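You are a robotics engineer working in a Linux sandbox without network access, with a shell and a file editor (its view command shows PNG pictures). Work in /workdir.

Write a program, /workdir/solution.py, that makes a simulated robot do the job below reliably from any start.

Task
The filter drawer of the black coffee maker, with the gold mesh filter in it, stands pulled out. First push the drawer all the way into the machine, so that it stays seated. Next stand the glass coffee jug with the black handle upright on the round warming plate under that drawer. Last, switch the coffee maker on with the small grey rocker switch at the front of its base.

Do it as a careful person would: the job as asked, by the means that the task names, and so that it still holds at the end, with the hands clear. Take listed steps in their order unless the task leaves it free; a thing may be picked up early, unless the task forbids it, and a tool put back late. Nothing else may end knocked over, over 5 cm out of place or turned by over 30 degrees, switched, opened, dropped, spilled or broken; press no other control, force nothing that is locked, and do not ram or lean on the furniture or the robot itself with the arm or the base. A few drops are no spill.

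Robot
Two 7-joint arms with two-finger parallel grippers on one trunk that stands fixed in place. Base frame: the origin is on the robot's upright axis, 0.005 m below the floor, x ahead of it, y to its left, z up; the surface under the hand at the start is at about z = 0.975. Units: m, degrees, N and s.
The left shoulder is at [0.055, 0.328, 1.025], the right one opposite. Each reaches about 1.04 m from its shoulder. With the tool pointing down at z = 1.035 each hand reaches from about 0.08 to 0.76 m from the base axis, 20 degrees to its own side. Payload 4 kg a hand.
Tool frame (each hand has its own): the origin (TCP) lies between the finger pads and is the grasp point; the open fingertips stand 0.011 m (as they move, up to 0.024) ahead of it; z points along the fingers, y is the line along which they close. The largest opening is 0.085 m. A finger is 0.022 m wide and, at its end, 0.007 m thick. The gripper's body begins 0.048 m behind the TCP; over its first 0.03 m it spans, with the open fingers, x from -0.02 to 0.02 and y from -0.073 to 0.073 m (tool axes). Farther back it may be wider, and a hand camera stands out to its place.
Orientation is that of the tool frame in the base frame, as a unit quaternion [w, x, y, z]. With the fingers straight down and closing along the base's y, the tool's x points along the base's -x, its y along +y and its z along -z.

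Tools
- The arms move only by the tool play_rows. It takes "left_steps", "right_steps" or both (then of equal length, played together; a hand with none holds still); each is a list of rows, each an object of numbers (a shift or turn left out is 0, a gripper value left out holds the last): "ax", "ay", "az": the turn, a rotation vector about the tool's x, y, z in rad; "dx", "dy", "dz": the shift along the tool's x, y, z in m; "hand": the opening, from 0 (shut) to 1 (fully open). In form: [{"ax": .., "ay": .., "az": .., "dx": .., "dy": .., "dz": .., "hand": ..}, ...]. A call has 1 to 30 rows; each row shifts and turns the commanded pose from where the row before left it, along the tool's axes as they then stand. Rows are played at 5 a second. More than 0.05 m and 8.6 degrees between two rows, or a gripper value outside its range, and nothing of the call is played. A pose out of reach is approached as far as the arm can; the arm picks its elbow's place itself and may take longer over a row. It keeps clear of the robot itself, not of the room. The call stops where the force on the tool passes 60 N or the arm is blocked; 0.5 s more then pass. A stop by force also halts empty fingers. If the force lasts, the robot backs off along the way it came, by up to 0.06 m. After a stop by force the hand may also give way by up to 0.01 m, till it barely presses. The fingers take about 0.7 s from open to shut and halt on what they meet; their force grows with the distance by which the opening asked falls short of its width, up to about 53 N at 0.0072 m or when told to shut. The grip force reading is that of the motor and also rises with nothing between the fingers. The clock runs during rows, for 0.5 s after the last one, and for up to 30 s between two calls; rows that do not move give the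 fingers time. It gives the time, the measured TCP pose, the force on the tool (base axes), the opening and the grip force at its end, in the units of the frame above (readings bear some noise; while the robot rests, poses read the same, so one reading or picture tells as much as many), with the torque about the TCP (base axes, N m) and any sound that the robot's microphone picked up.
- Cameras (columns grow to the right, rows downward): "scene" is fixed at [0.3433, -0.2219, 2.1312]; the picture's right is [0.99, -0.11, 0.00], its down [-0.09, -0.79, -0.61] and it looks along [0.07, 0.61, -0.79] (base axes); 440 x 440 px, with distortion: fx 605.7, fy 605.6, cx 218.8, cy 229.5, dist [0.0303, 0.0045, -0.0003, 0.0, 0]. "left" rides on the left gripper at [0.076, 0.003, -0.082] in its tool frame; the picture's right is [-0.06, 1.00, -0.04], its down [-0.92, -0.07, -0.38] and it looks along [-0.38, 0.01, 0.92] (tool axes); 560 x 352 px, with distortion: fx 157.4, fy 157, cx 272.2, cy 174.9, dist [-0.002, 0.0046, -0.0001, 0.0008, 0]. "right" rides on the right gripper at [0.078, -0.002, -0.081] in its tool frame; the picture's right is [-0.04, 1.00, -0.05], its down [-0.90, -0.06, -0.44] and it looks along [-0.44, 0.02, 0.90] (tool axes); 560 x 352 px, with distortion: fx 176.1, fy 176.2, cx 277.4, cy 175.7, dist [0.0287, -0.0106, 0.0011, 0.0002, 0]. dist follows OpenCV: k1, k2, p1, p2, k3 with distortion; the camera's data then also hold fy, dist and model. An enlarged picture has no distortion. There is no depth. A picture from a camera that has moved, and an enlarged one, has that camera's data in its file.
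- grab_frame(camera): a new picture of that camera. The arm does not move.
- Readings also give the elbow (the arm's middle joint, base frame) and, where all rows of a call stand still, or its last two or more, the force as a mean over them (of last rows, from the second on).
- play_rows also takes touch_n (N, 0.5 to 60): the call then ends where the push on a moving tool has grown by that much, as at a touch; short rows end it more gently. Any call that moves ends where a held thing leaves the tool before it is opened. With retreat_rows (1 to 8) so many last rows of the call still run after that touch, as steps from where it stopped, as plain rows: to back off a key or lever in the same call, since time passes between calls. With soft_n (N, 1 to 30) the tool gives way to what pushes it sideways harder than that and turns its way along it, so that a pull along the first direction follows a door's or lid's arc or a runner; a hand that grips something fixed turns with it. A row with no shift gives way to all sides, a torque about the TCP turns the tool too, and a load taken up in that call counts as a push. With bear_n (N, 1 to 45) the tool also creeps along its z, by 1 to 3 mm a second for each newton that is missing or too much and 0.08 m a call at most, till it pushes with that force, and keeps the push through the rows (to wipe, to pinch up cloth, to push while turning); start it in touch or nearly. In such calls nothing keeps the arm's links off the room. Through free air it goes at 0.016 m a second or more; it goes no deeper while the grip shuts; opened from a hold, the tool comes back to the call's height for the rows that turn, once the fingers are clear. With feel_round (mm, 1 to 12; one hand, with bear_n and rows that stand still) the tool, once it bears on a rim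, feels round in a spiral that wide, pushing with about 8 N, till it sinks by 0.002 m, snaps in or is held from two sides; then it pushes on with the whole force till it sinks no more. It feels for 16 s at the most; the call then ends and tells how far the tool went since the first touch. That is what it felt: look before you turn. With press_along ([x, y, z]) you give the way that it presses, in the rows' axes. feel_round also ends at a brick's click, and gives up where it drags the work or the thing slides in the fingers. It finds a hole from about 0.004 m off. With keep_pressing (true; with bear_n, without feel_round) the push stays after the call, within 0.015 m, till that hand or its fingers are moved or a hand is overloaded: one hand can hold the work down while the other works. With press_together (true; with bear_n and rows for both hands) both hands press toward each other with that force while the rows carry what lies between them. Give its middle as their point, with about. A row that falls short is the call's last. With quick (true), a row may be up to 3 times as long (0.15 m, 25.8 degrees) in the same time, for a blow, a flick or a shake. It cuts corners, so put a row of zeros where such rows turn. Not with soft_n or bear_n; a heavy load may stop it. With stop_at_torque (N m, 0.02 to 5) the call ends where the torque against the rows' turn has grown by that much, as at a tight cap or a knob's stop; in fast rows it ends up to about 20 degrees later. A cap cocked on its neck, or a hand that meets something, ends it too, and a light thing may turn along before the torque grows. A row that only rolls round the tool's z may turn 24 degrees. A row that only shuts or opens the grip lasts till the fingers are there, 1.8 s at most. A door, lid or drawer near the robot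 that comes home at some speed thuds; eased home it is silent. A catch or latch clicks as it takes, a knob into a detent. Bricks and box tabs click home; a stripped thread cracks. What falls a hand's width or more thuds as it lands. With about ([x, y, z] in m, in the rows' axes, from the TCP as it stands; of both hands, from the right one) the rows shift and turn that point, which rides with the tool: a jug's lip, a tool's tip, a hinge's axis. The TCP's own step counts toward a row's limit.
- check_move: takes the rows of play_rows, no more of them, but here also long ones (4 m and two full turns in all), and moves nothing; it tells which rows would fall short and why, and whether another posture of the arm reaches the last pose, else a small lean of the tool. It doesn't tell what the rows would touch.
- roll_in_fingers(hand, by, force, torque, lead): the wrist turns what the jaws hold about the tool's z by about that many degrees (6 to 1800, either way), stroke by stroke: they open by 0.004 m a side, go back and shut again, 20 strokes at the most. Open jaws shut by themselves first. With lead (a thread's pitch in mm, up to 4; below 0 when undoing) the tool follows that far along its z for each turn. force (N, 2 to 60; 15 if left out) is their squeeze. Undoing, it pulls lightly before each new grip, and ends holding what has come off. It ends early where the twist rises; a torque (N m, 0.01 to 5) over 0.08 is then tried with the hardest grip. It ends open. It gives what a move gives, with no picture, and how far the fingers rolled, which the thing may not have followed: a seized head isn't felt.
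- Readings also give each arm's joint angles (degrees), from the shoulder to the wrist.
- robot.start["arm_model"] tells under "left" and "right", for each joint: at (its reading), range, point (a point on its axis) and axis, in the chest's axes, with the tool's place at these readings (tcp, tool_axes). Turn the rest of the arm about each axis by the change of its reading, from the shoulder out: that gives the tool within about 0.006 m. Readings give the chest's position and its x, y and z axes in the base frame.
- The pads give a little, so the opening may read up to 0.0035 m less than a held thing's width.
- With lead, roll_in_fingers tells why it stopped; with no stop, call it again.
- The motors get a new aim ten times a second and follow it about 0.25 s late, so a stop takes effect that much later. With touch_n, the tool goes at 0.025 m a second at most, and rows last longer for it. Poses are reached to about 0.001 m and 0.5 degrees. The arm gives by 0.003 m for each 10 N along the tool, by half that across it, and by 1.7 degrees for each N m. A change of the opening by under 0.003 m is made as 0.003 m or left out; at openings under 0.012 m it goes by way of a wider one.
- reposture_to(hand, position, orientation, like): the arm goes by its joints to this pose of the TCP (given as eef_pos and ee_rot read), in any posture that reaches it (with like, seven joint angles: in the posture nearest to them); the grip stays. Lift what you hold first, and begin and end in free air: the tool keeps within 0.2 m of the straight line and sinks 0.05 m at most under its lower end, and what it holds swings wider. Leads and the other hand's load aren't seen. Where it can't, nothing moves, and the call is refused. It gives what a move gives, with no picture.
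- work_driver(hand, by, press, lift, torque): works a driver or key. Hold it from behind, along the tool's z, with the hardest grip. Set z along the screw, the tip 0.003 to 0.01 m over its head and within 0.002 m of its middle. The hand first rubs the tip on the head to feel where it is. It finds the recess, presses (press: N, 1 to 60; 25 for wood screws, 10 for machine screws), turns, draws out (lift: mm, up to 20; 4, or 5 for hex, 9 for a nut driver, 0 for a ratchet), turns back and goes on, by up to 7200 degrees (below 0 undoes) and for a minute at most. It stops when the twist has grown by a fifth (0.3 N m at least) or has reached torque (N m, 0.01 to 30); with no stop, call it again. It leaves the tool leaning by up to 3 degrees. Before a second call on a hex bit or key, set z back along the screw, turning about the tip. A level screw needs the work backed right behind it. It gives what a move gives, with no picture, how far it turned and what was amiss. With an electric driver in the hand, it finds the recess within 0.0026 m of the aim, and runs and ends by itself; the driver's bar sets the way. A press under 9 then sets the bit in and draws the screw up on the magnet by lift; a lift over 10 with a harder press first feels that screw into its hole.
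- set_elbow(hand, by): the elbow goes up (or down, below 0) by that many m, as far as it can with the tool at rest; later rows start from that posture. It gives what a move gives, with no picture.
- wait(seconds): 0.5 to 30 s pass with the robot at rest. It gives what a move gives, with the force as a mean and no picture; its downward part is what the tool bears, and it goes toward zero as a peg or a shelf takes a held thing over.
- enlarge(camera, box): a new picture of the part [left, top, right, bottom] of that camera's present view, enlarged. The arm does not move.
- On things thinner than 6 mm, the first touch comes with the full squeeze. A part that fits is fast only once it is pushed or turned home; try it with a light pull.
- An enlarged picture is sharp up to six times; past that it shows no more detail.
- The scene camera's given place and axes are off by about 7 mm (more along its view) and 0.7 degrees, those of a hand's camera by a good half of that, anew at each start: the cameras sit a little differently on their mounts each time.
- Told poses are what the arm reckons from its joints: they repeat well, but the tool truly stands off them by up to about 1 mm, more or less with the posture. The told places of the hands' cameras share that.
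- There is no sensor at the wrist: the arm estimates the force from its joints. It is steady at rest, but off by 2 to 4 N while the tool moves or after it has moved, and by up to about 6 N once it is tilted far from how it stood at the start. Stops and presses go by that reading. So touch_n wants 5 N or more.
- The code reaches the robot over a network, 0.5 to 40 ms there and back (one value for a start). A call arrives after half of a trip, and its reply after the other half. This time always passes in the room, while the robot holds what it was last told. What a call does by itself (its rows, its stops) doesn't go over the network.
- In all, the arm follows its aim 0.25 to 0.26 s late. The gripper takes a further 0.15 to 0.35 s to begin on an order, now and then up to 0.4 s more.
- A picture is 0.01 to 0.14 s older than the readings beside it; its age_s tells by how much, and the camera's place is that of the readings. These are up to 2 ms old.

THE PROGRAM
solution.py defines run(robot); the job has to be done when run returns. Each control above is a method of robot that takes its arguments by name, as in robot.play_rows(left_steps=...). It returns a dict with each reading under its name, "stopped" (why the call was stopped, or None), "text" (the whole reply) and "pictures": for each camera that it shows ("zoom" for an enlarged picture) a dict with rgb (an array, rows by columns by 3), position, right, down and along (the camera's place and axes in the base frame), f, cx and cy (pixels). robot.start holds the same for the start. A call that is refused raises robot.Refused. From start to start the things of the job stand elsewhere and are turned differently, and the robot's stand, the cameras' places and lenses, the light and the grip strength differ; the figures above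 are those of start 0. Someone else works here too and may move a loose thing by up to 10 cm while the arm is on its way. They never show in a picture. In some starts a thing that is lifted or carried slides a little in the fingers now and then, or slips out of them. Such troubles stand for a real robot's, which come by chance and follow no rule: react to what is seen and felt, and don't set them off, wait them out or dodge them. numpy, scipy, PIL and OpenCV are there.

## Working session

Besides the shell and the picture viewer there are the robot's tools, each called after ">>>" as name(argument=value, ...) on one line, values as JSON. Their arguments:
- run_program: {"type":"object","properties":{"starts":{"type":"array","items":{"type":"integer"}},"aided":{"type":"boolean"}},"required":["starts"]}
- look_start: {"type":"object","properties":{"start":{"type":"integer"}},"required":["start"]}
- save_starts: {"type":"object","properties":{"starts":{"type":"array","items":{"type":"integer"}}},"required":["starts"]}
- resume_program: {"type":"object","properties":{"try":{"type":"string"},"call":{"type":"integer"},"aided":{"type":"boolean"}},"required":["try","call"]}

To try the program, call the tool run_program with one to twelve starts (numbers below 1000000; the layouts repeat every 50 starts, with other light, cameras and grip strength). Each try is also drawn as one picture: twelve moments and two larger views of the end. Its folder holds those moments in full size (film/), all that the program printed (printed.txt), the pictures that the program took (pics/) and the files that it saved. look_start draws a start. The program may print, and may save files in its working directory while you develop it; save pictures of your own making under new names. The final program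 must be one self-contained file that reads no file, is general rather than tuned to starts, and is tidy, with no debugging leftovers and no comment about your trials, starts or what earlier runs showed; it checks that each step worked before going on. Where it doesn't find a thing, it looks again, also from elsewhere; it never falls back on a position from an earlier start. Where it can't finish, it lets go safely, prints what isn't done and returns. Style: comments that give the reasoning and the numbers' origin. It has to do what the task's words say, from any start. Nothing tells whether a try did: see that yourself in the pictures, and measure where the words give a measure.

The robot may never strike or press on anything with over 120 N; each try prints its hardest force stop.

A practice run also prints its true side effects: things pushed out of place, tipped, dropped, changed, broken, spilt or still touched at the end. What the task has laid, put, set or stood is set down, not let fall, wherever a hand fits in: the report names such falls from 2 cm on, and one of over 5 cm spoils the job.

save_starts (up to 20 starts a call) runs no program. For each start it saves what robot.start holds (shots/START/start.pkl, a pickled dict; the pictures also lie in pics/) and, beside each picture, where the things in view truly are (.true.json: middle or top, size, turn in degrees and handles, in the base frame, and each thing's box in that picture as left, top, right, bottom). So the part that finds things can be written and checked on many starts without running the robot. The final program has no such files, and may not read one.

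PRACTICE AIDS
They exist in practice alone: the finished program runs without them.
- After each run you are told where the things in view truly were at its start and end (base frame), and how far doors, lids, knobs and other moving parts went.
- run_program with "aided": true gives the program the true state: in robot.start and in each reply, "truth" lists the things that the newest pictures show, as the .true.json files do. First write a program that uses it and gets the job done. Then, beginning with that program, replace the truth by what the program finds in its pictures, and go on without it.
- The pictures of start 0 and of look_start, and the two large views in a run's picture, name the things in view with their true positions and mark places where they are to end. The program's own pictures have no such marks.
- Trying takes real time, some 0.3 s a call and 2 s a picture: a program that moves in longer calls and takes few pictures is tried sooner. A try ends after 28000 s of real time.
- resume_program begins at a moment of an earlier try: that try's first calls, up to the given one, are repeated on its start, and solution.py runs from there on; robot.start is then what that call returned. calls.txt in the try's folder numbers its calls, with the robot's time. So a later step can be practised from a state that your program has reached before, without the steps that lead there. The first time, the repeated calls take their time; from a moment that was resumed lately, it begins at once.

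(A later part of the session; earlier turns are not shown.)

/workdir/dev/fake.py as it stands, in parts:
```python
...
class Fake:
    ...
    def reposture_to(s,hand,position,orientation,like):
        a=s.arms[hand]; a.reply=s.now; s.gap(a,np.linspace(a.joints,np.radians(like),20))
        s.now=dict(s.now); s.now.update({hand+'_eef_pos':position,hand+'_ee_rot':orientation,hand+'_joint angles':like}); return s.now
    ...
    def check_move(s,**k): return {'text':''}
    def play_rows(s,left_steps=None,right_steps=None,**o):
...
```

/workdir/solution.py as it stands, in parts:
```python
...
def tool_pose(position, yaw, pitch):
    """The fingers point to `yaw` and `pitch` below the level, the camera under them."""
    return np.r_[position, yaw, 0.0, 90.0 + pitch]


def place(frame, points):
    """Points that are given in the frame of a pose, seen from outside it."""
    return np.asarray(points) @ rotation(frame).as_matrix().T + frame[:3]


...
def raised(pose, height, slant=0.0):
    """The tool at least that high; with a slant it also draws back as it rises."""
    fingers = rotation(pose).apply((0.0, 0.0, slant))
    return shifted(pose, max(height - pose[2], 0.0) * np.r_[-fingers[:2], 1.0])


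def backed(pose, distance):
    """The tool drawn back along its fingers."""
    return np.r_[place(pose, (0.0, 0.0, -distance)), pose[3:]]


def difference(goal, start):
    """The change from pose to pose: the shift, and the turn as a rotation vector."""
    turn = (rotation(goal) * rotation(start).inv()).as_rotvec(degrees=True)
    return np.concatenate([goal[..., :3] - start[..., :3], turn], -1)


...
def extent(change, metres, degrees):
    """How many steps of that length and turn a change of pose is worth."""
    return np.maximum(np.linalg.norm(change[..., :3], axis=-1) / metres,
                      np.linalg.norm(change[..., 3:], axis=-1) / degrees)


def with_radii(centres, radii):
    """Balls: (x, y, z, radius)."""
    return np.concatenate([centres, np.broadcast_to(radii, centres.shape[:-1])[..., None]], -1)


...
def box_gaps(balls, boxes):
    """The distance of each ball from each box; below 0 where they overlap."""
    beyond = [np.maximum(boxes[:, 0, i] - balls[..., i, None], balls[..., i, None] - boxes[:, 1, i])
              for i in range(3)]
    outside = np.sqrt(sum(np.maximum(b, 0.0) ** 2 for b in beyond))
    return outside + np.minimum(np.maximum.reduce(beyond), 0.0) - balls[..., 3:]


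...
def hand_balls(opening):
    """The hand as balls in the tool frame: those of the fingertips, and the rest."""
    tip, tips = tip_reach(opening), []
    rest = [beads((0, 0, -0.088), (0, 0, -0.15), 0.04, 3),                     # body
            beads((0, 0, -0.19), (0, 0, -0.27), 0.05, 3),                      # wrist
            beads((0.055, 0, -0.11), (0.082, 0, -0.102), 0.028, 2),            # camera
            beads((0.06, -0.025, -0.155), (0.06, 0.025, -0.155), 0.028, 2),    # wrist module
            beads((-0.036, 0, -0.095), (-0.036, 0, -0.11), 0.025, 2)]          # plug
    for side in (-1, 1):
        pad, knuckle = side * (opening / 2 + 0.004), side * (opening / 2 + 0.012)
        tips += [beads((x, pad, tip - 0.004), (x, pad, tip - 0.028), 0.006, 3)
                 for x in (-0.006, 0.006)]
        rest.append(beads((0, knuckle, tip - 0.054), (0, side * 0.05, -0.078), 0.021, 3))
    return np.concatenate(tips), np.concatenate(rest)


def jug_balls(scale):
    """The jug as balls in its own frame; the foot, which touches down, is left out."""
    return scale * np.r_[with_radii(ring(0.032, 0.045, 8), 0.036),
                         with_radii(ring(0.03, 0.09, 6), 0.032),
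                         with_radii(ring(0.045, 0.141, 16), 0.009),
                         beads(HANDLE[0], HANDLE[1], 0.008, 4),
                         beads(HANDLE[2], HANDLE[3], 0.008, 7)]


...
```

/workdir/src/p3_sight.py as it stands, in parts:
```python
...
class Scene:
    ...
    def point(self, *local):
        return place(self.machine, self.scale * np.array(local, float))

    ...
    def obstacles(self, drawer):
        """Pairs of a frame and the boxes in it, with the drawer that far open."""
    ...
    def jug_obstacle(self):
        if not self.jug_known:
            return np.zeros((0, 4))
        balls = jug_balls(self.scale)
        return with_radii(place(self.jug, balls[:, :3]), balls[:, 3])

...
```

```bash
cd /workdir; cp -r src dev/src_bak_pretidy; cat > src/p0_head.py <<'E'
"""Shut the coffee maker's filter drawer, stand the jug on the plate, switch on.

One hand does the whole job. Its camera finds the machine and the jug by
fitting simple solid models to their outlines (Scene), every move is first
played through on a model of the arm (Routes), and every step is checked by
sight before the next one begins (Job).

A pose is [x, y, z, yaw, bank, tilt] in m and degrees: turns about z, then the
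new x, then the new y. The shapes below are measured off rectified close-up
pictures and given at nominal size. Where the things stand, how they are turned
and how large they are is all found by the camera.
"""
import contextlib
import copy
import itertools
from types import SimpleNamespace

import cv2
import numpy as np
from scipy.linalg import null_space
from scipy.ndimage import grey_dilation, map_coordinates, uniform_filter1d
from scipy.spatial import ConvexHull
from scipy.spatial.distance import cdist
from scipy.spatial.transform import Rotation

# The machine's frame: origin on the counter under the middle of the warming
# plate, x into the machine, y to the left. Boxes are (low corner, high corner).
BASE = ((-0.0875, -0.159, 0.001), (0.15, 0.0815, 0.0405))
COLUMN = ((0.086, -0.159, 0.035), (0.15, 0.082, 0.34))
TANK = ((-0.0676, -0.155, 0.041), (0.0724, -0.0906, 0.244))
HOUSING = ((-0.073, -0.083, 0.23), (0.14, 0.082, 0.334))    # round the drawer
SHOULDER = ((-0.074, -0.159, 0.279), (0.14, -0.07, 0.334))  # over the tank
LID = ((-0.0785, -0.159, 0.326), (0.15, 0.0815, 0.3595))
DRAWER_FRONT = ((-0.082, -0.0695, 0.2296), (-0.073, 0.0695, 0.3216))
TRAY = ((-0.076, -0.066, 0.229), (0.06, 0.066, 0.27))
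PULL = ((-0.113, -0.034, 0.2725), (-0.102, 0.034, 0.2835))  # the drawer's bar handle
DRAWER_TRAVEL = 0.133
PLATE_Z = 0.043
COUNTER_HEIGHT = 0.972  # grows and shrinks with the whole workplace
ROCKER_PIVOT = (-0.094, 0.0, 0.022)
ROCKER_SPOT = (-0.1013, 0.0, 0.026)  # where it is pressed: 6 mm under its top edge
ROCKER_THROW = 12                    # degrees to either side; with its top pressed in, it is on
ROCKER_ON = ROCKER_THROW - 1.5       # less what sight may be off

# The kitchen corner round the machine, as generous zones to keep out of.
CABINET = ((-0.105, -2.0, 0.40), (1.0, 1.0, 2.0))
KITCHEN = (
    ((-2.0, 0.12, -1.0), (1.0, 1.0, 2.0)),        # side wall
    ((-0.445, -2.0, -1.0), (1.0, 1.0, 0.0)),      # counter
    CABINET,
    ((-0.15, -2.0, 0.40), (1.0, -0.2, 2.0)),      # its handles
    ((-0.42, -2.0, 0.0), (1.0, -0.16, 0.06)),     # drying mat and baking sheets
    ((-0.37, -0.45, 0.0), (-0.09, -0.18, 0.17)),  # pot lid on them
    ((-0.03, -2.0, 0.0), (1.0, -0.16, 0.40)),     # ornaments at the back
    ((-0.26, -2.0, 0.0), (1.0, -0.66, 0.28)),     # glasses and dish rack
)
# The free counter up to the jug's height: kept out of as long as the jug isn't found.
JUG_ZONE = ((-0.52, -0.25, 0.0), (0.08, 0.12, 0.15))
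# The same until the machine is found (base frame): all beside the robot's shoulders,
# and all that may stand on a counter.
UNSEEN = (((-1.0, 0.47, 0.0), (2.0, 2.0, 3.0)), ((-1.0, -2.0, 0.0), (2.0, -0.47, 3.0)),
          ((0.2, -2.0, 0.0), (2.0, 2.0, 1.15)))

# The jug's frame: origin in the middle of its foot, x toward the handle.
# Profiles are (radius, height); the handle is a bent rod through four points.
JUG_HEIGHT = 0.149
RIM_RADIUS = 0.0485  # to the middle of its wall
RIM_THICKNESS = 0.007
BELLY = ((0.053, 0.0), (0.06, 0.01), (0.067, 0.025), (0.0667, 0.065), (0.0594, 0.095),
         (0.051, 0.127))
COLLAR = ((0.0528, 0.1245), (0.0521, JUG_HEIGHT))
HANDLE = ((0.05, 0.0, 0.138), (0.092, 0.0, 0.133), (0.1035, 0.0, 0.123), (0.1043, 0.0, 0.0445))
HANDLE_RADIUS = 0.007

# From the robot's data.
FULL_OPENING = 0.085
STROKE = 0.003  # the least step that the fingers make
FINGER_HALF_WIDTH, FINGER_THICKNESS = 0.011, 0.007


class GiveUp(Exception):
    """The job can't go on; the text says why."""


class Mishap(Exception):
    """A move went wrong in a way that another attempt can make good."""
E
cat > src/p1_geom.py <<'E'


# ======== Geometry


def wrap(degrees):
    """The same angles between -180 and 180."""
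    return (np.asarray(degrees) + 180.0) % 360.0 - 180.0


def unit(vectors):
    return vectors / np.linalg.norm(vectors, axis=-1, keepdims=True)


def rotation(pose):
    return Rotation.from_euler('ZXY', np.asarray(pose, float)[..., 3:], degrees=True)


def pose_of(position, turn):
    return np.concatenate([position, turn.as_euler('ZXY', degrees=True)], -1)


def tool_pose(position, yaw, pitch):
    """The fingers point to `yaw` and `pitch` below the level, the camera under them."""
    return np.r_[position, yaw, 0.0, 90.0 + pitch]


def place(frame, points):
    """Points that are given in the frame of a pose, seen from outside it."""
    return np.asarray(points) @ rotation(frame).as_matrix().T + frame[:3]


def compose(frame, pose):
    """A pose that is given in the frame of another, seen from outside it."""
    return pose_of(place(frame, pose[:3]), rotation(frame) * rotation(pose))


def inverse(pose):
    back = rotation(pose).inv()
    return pose_of(-back.apply(pose[:3]), back)


def shifted(pose, shift):
    return np.r_[pose[:3] + shift, pose[3:]]


def raised(pose, height, slant=0.0):
    """The tool at least that high; with a slant it also draws back as it rises."""
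    fingers = rotation(pose).apply((0.0, 0.0, slant))
    return shifted(pose, max(height - pose[2], 0.0) * np.r_[-fingers[:2], 1.0])


def backed(pose, distance):
    """The tool drawn back along its fingers."""
    return np.r_[place(pose, (0.0, 0.0, -distance)), pose[3:]]


def difference(goal, start):
    """The change from pose to pose: the shift, and the turn as a rotation vector."""
    turn = (rotation(goal) * rotation(start).inv()).as_rotvec(degrees=True)
    return np.concatenate([goal[..., :3] - start[..., :3], turn], -1)


def changed(pose, change):
    """The pose after such a change."""
    turn = Rotation.from_rotvec(change[..., 3:], degrees=True)
    return pose_of(pose[..., :3] + change[..., :3], turn * rotation(pose))


def extent(change, metres, degrees):
    """How many steps of that length and turn a change of pose is worth."""
    return np.maximum(np.linalg.norm(change[..., :3], axis=-1) / metres,
                      np.linalg.norm(change[..., 3:], axis=-1) / degrees)


def corners(box, margin=0.0):
    """The eight corners of the box, grown by the margin."""
    return np.array(list(itertools.product(*(np.array(box) + ((-margin,), (margin,))).T)))


def ring(radius, height, count):
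    """Points on a level circle."""
    angles = np.linspace(0.0, 2.0 * np.pi, count, endpoint=False)
    return np.c_[radius * np.cos(angles), radius * np.sin(angles), np.full(count, height)]


def with_radii(centres, radii):
    """Balls: (x, y, z, radius)."""
    return np.concatenate([centres, np.broadcast_to(radii, centres.shape[:-1])[..., None]], -1)


def beads(start, end, radius, count):
    """Balls in a row."""
    return with_radii(np.linspace(start, end, count), radius)


def box_gaps(balls, boxes):
    """The distance of each ball from each box; below 0 where they overlap."""
    beyond = [np.maximum(boxes[:, 0, i] - balls[..., i, None], balls[..., i, None] - boxes[:, 1, i])
              for i in range(3)]
    outside = np.sqrt(sum(np.maximum(part, 0.0) ** 2 for part in beyond))
    return outside + np.minimum(np.maximum.reduce(beyond), 0.0) - balls[..., 3:]


def ball_gaps(balls, others):
    """The distance of each ball from each of the others."""
    apart = cdist(balls[..., :3].reshape(-1, 3), others[:, :3])
    return apart.reshape(*balls.shape[:-1], -1) - balls[..., 3:] - others[:, 3]


def tip_reach(opening):
    """How far the fingertips stand ahead of the TCP.

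    They swing on 57.5 mm links, from 11 mm when open to 24 mm when shut.
    """
    return np.sqrt(0.0575 ** 2 - (opening / 2 - 0.0057) ** 2) - 0.033


def hand_balls(opening):
    """The hand as balls in the tool frame: those of the fingertips, and the rest."""
    tip, tips = tip_reach(opening), []
    rest = [beads((0, 0, -0.088), (0, 0, -0.15), 0.04, 3),                   # body
            beads((0, 0, -0.19), (0, 0, -0.27), 0.05, 3),                    # wrist
            beads((0.055, 0, -0.11), (0.082, 0, -0.102), 0.028, 2),          # camera
            beads((0.06, -0.025, -0.155), (0.06, 0.025, -0.155), 0.028, 2),  # wrist module
            beads((-0.036, 0, -0.095), (-0.036, 0, -0.11), 0.025, 2)]        # plug
    for side in (-1, 1):
        pad, knuckle = side * (opening / 2 + 0.004), side * (opening / 2 + 0.012)
        tips += [beads((x, pad, tip - 0.004), (x, pad, tip - 0.028), 0.006, 3)
                 for x in (-0.006, 0.006)]
        rest.append(beads((0, knuckle, tip - 0.054), (0, side * 0.05, -0.078), 0.021, 3))
    return np.concatenate(tips), np.concatenate(rest)


def jug_balls(scale):
    """The jug as balls in its own frame; the foot, which touches down, is left out."""
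    return scale * np.r_[with_radii(ring(0.032, 0.045, 8), 0.036),   # belly
                         with_radii(ring(0.03, 0.09, 6), 0.032),     # shoulder
                         with_radii(ring(0.045, 0.141, 16), 0.009),  # rim
                         beads(HANDLE[0], HANDLE[1], 0.008, 4),
                         beads(HANDLE[2], HANDLE[3], 0.008, 7)]
E
cat > src/p2_arm.py <<'E'


# ======== Moving


class Arm:
    """One arm: its readings, its moves and a model of its joints (in radians)."""
    NEAR_STOP = 0.05  # 3 degrees from the end of a joint's range
    # From the wrist by the elbow toward the shoulder. The robot picks the elbow's
    # place itself, so the links are taken as up to 4 cm thicker toward it.
    LINK_RADII = (0.075, 0.065, 0.07, 0.075, 0.085, 0.11, 0.09, 0.08, 0.07)

    def __init__(self, robot, side):
        self.robot, self.side, self.reply = robot, side, robot.start
        model, chest = robot.start['arm_model'][side], np.array(robot.start['chest position'])
        self.rest, self.limits = np.radians(model['at']), np.radians(model['range']).T
        self.points, self.axes = np.array(model['point']) + chest, unit(np.array(model['axis']))
        self.tcp, self.tool_axes = np.array(model['tcp']) + chest, np.array(model['tool_axes']).T
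        self.lens = robot.start['pictures'][side]
        self.camera = place(inverse(self.pose), self.lens['position'])  # in the tool frame
        self.camera_axes = rotation(self.pose).inv().apply(
            [self.lens[name] for name in ('right', 'down', 'along')])
        self.refused = np.zeros((0, 7))  # postures that the robot would not swing into

    def read(self, name):
        return np.array(self.reply[f'{self.side}_{name}'], float)

    @property
    def pose(self):
        return pose_of(self.read('eef_pos'), Rotation.from_quat(np.roll(self.read('ee_rot'), -1)))

    @property
    def joints(self):
        return np.radians(self.read('joint angles'))

    @property
    def opening(self):
        return float(self.read('gripper_width'))

    @property
    def force(self):
        return self.read('contact_force')

    def rows(self, poses, metres, degrees):
        """Rows, none longer than that, that lead from here through the poses."""
        track = [self.pose]
        for goal in poses:
            start = track[-1]
            change = difference(goal, start)
            count = int(np.ceil(extent(change, metres, degrees) - 1e-6))
            track += [changed(start, change * (i + 1) / count) for i in range(count)]
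        rows = []
        for start, goal in zip(track, track[1:]):
            step = compose(inverse(start), goal)
            values = np.r_[step[:3], rotation(step).as_rotvec()].tolist()
            rows.append(dict(zip(('dx', 'dy', 'dz', 'ax', 'ay', 'az'), values)))
        return rows

    def play(self, rows, **options):
        """Play the rows, 30 to a call; False if something stopped them."""
        for first in range(0, len(rows), 30):
            steps = {f'{self.side}_steps': rows[first:first + 30]}
            self.reply = self.robot.play_rows(**steps, **options)
            if self.reply['stopped']:
                return False
        return True

    def move(self, *poses, speed=0.15, **options):
        """Go through the poses; a row lasts 0.2 s and has to turn by less than 8.6 degrees."""
        return self.play(self.rows(poses, 0.2 * speed, 7.5), **options)

    def nudge(self, shift, **options):
        return self.move(shifted(self.pose, shift), **options)

    def grip(self, opening):
        """Drive the fingers to that opening; the still rows cover their lag."""
        return self.play([{'hand': opening / FULL_OPENING}] * 3)

    def reposture(self, pose, joints):
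        """Swing by the joints into that posture; where that fails, it is remembered."""
        with contextlib.suppress(self.robot.Refused):
            self.reply = self.robot.reposture_to(
                hand=self.side, position=pose[:3].tolist(), like=np.degrees(joints).tolist(),
                orientation=np.roll(rotation(pose).as_quat(), 1).tolist())
            if not self.reply['stopped']:
                return True
        self.refused = np.r_[self.refused, [joints]]
        return False

    def reaches(self, poses):
        """Ask the robot itself, which also knows where its own body is."""
        rows = self.rows(poses, 0.3, 60.0)[:30]
        return not rows or 'fall short' not in self.robot.check_move(
            **{f'{self.side}_steps': rows})['text']

    def forward(self, joints):
        """For each row of joint angles: the TCP, the tool's axes, the joints' points and axes."""
        turn, shift = np.tile(np.eye(3), (len(joints), 1, 1)), np.zeros((len(joints), 3))
        points, axes = np.zeros((2, len(joints), 7, 3))
        for i, angles in enumerate((joints - self.rest).T):
            points[:, i], axes[:, i] = turn @ self.points[i] + shift, turn @ self.axes[i]
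            turn = turn @ Rotation.from_rotvec(np.outer(angles, self.axes[i])).as_matrix()
            shift = points[:, i] - turn @ self.points[i]
        return turn @ self.tcp + shift, turn @ self.tool_axes, points, axes

    def strayed(self, joints):
        """Whether the elbow is further from where those angles put it than half its allowance."""
        elbows = self.forward(np.array([joints, self.joints]))[2][:, 3]
        return np.linalg.norm(elbows[1] - elbows[0]) > 0.02

    def follow(self, joints, poses, limited=True):
        """Follow a small step as the robot does, with the least motion of the joints.

        This is damped least squares. It gives the new joint angles, and whether each
        pose was reached to 2 mm and half a degree, about as well as the robot does.
        """
        wanted = rotation(poses).as_matrix()
        limits = self.limits if limited else (-np.inf, np.inf)
        for _ in range(4):
            tcp, turn, points, axes = self.forward(joints)
            error = np.c_[poses[:, :3] - tcp, 0.5 * np.cross(turn, wanted, axis=1).sum(2)]
            effect = np.concatenate([np.cross(axes, tcp[:, None] - points), axes], 2)
            for _ in range(2):  # the second time without the joints that are at a stop
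                square = effect.transpose(0, 2, 1) @ effect + 2e-4 * np.eye(6)
                change = (effect @ np.linalg.solve(square, error[..., None]))[..., 0]
                moved = np.clip(joints + np.clip(change, -0.4, 0.4), *limits)
                effect[moved == joints] = 0.0
            joints = moved
        return joints, np.linalg.norm(error * (1, 1, 1, 0.2, 0.2, 0.2), axis=1) < 0.002

    def solve(self, joints, poses):
        """Postures for these poses near the given ones, and whether each is a real one."""
        _, turn, _, axes = self.forward(joints)
        # The last joint takes its share of the turn first, which may be a large one.
        twist = (rotation(poses) * Rotation.from_matrix(turn).inv()).as_rotvec()
        joints = joints + np.outer((twist * axes[:, 6]).sum(1), np.eye(7)[6])
        for _ in range(5):
            joints, reached = self.follow(joints, poses, limited=False)
        joints = np.radians(wrap(np.degrees(joints)))
        room = np.minimum(joints - self.limits[0], self.limits[1] - joints).min(1)
        return joints, reached & (room > self.NEAR_STOP)

    def balls(self, joints, riders):
        """For each row of joint angles: the balls that ride on the tool, then the links."""
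        tcp, turn, points, _ = self.forward(joints)
        shoulder, elbow, wrist = points[:, 1], points[:, 3], points[:, 5]
        centres = np.concatenate([riders[:, :3] @ turn.transpose(0, 2, 1) + tcp[:, None],
                                  np.linspace(wrist, elbow, 6, axis=1),
                                  np.linspace(elbow, shoulder, 6, axis=1)[:, 1:4]], 1)
        return with_radii(centres, np.r_[riders[:, 3], self.LINK_RADII])


class Routes:
    """Ways for the hand, played through on the model leg by leg.

    A way is a namespace of the choices that make it up, its poses, its cost and
    the joint angles at its end. Its swing and its arrival are each the index of
    a pose and the joint angles there. Ways that leave the arm's reach or come
    too near to anything drop out. Costs only rank the rest; 1 is worth a detour
    of about 0.8 m.
    """
    LEAST_GAP = 0.003  # about what sight and the arm may be off together
    EASY_GAP = 0.025   # anything nearer than this makes a way cost more
    # Postures to search from: the forearm ahead, the upper arm leaning to either side or not.
    SEEDS = [np.radians((turn, lean, turn, 85, -lean * turn / 90, 90, 0))
             for turn, leans in ((-90, (12, 24, 36)), (90, (12, 24, 36)), (0, (20,)))
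             for lean in np.r_[leans, np.negative(leans)]]
    # In the machine's frame: over the free counter, and before the counter's edge.
    HUBS = ((-0.3, -0.06), (-0.42, -0.17))

    def __init__(self, arm, idle_arm, scene):
        self.arm, self.scene, self.obstacles = arm, scene, scene.obstacles(scene.drawer)
        self.idle = idle_arm.balls(idle_arm.joints[None], hand_balls(FULL_OPENING)[1])[0]
        self.ways = [SimpleNamespace(poses=[arm.pose], joints=arm.joints, cost=0.0,
                                     swing=None, arrival=(None, None))]

    def keep(self, count):
        """Keep that many of the cheapest ways, in their order."""
        self.ways = sorted(self.ways, key=lambda way: way.cost)[:count]
        return self

    def branch(self, name, options, cost=lambda option: 0.0):
        """New routes in which every way is split into one for each option."""
        routes = copy.copy(self)
        routes.ways = [
            SimpleNamespace(**{**vars(way), name: option, 'cost': way.cost + cost(option)})
            for way in self.ways for option in options]
        return routes

    def gaps(self, balls, with_jug):
        """The distance of each ball from each obstacle."""
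        others = np.r_[self.idle, self.scene.jug_obstacle()] if with_jug else self.idle
        gaps = [box_gaps(with_radii(place(inverse(frame), balls[..., :3]), balls[..., 3]), boxes)
                for frame, boxes in self.obstacles]
        return np.concatenate([*gaps, ball_gaps(balls, others)], -1)

    def gauge(self, balls_now, with_jug):
        """A measure of the least gap round each set of balls.

        What is near something now may stay as near, or it could never get away.
        """
        allowance = np.maximum(0.0, 2 * self.LEAST_GAP - self.gaps(balls_now, with_jug))
        return lambda balls: (self.gaps(balls, with_jug) + allowance).min((1, 2))

    def arm_gauge(self, opening, with_tips=True, with_jug=True):
        """A measure of the least gap round the arm for each row of joint angles."""
        hand, hand_now = (np.concatenate(hand_balls(width)[0 if with_tips else 1:])
                          for width in (opening, self.arm.opening))
        gauge = self.gauge(self.arm.balls(self.arm.joints[None], hand_now), with_jug)
        return lambda joints: gauge(self.arm.balls(joints, hand))

    def add_leg(self, goals, joints, steps, advance):
        """Step all ways to their goals. advance(which ways, how far along) gives their gaps."""
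        gap, effort = np.full(len(goals), self.EASY_GAP), np.zeros(len(goals))
        for step in range(1, int(steps.max()) + 1):
            going = np.flatnonzero((steps >= step) & (gap >= self.LEAST_GAP))
            if len(going):
                gap[going] = np.minimum(gap[going], advance(going, step / steps[going, None]))
                # Near a joint's stop, or with the wrist within 20 degrees of straight,
                # the arm is hard to foresee.
                room = np.abs(joints[going, None] - self.arm.limits).min((1, 2))
                awkward = (room < Arm.NEAR_STOP) | (np.abs(joints[going, 5]) < 0.35)
                effort[going] += 1 + 10 * awkward
        costs = 0.03 * effort + 2.0 * (1.0 - gap / self.EASY_GAP) ** 2
        for way, goal, end, cost in zip(self.ways, goals, joints, costs):
            way.poses, way.joints, way.cost = way.poses + [goal], end, way.cost + cost
        self.ways = list(itertools.compress(self.ways, gap >= self.LEAST_GAP))
        return self

    def extend(self, goal, opening, touching=False, carrying=False):
        """Add a straight leg to the pose goal(way), checked every 25 mm or 8 degrees.

        While touching, the fingertips may meet things; while carrying, the jug
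        rides along as way.grasp holds it.
        """
        if not self.ways:
            return self
        goals = np.array([goal(way) for way in self.ways])
        start = np.array([way.poses[-1] for way in self.ways])
        joints = np.array([way.joints for way in self.ways])
        change = difference(goals, start)
        arm_gap = self.arm_gauge(opening, not (touching or carrying), not carrying)
        if carrying:
            jug, jug_gap = jug_balls(self.scene.scale), self.gauge(self.scene.jug_obstacle(), False)
            load = np.array([place(way.grasp.jug, jug[:, :3]) for way in self.ways])

        def advance(going, part):
            poses = changed(start[going], part * change[going])
            joints[going], reached = self.arm.follow(joints[going], poses)
            bent = np.abs(joints[going, 5]) > 0.12  # a straight wrist may whirl round
            gap = np.where(reached & bent, arm_gap(joints[going]), 0.0)
            if carrying:
                centres = load[going] @ rotation(poses).inv().as_matrix() + poses[:, None, :3]
                gap = np.minimum(gap, jug_gap(with_radii(centres, jug[:, 3])))
            return gap

        return self.add_leg(goals, joints, np.ceil(extent(change, 0.025, 8.0) - 1e-6), advance)

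    def swing(self, goal, opening, imagined=False):
        """Add a leg to goal(way) that goes by the joints, into any posture there.

        An imagined one only tells which postures there are.
        """
        routes = self.branch('seed', self.SEEDS)
        if routes.ways:
            ends, real = self.arm.solve(np.array([way.seed for way in routes.ways]),
                                        np.array([goal(way) for way in routes.ways]))
            real &= (cdist(ends, self.arm.refused) > 0.4).all(1)
            routes.ways, ends = list(itertools.compress(routes.ways, real)), ends[real]
        if not routes.ways:
            return routes
        start = ends if imagined else np.array([way.joints for way in routes.ways])
        for way, end in zip(routes.ways, ends):
            way.swing = len(way.poses), end
            way.cost += 0.0 if imagined else end[1] ** 2  # an upright upper arm has the most room
        arm_gap, change = self.arm_gauge(opening), ends - start
        return routes.add_leg([goal(way) for way in routes.ways], ends,
                              np.ceil(np.abs(change).max(1) / np.radians(12)),
                              lambda going, part: arm_gap(start[going] + part * change[going]))

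    def approach(self, goal, opening):
        """Lead from here to goal(way).

        The ways go straight, over the top, or by a hub, which has room to swing
        the elbow and to wind the wrist afresh.
        """
        scene, here = self.scene, self.arm.pose
        level = scene.point(0, 0, JUG_HEIGHT)[2] + 0.08  # the camera, too, passes over the jug
        # The hand rises and sinks not at all, plumb, or slanting along its fingers.
        rises = ((0.0, 0.0), (level, 0.0), (level, 1.0))
        routes = self.branch('rise', rises).extend(lambda way: raised(here, *way.rise), opening)
        for x, y in self.HUBS:
            hub = np.r_[scene.point(x, y, 0)[:2], level]
            leads = copy.copy(self).keep(1).branch('rise', rises)
            leads.extend(lambda way: raised(here, *way.rise), opening)
            leads = leads.branch('hub', [tool_pose(hub, here[3] + turn, pitch)
                                         for turn in (-40, 0, 40) for pitch in (90, 70)])
            for lead in leads.extend(lambda way: way.hub, opening).keep(1).ways:
                swung = self.branch('poses', [lead.poses], lambda poses: lead.cost + 0.5)
                swung = swung.branch('joints', [lead.joints])
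                swung = swung.swing(lambda way: tool_pose(hub, goal(way)[3], 90), opening)
                routes.ways += swung.branch('rise', rises[1:]).ways
        routes.extend(lambda way: raised(goal(way), *way.rise), opening).extend(goal, opening)
        for way in routes.ways:
            way.arrival = len(way.poses), way.joints
        return routes

    def best(self):
        """The cheapest way whose beginning the robot agrees to, or None."""
        for way in self.keep(25).ways:
            if self.arm.reaches(way.poses[1:way.swing[0] if way.swing else None]):
                return way
        return None
E
awk 'length>100{print FILENAME": "FNR}' src/p[0-2]*.py
```

```text
(no output)
```

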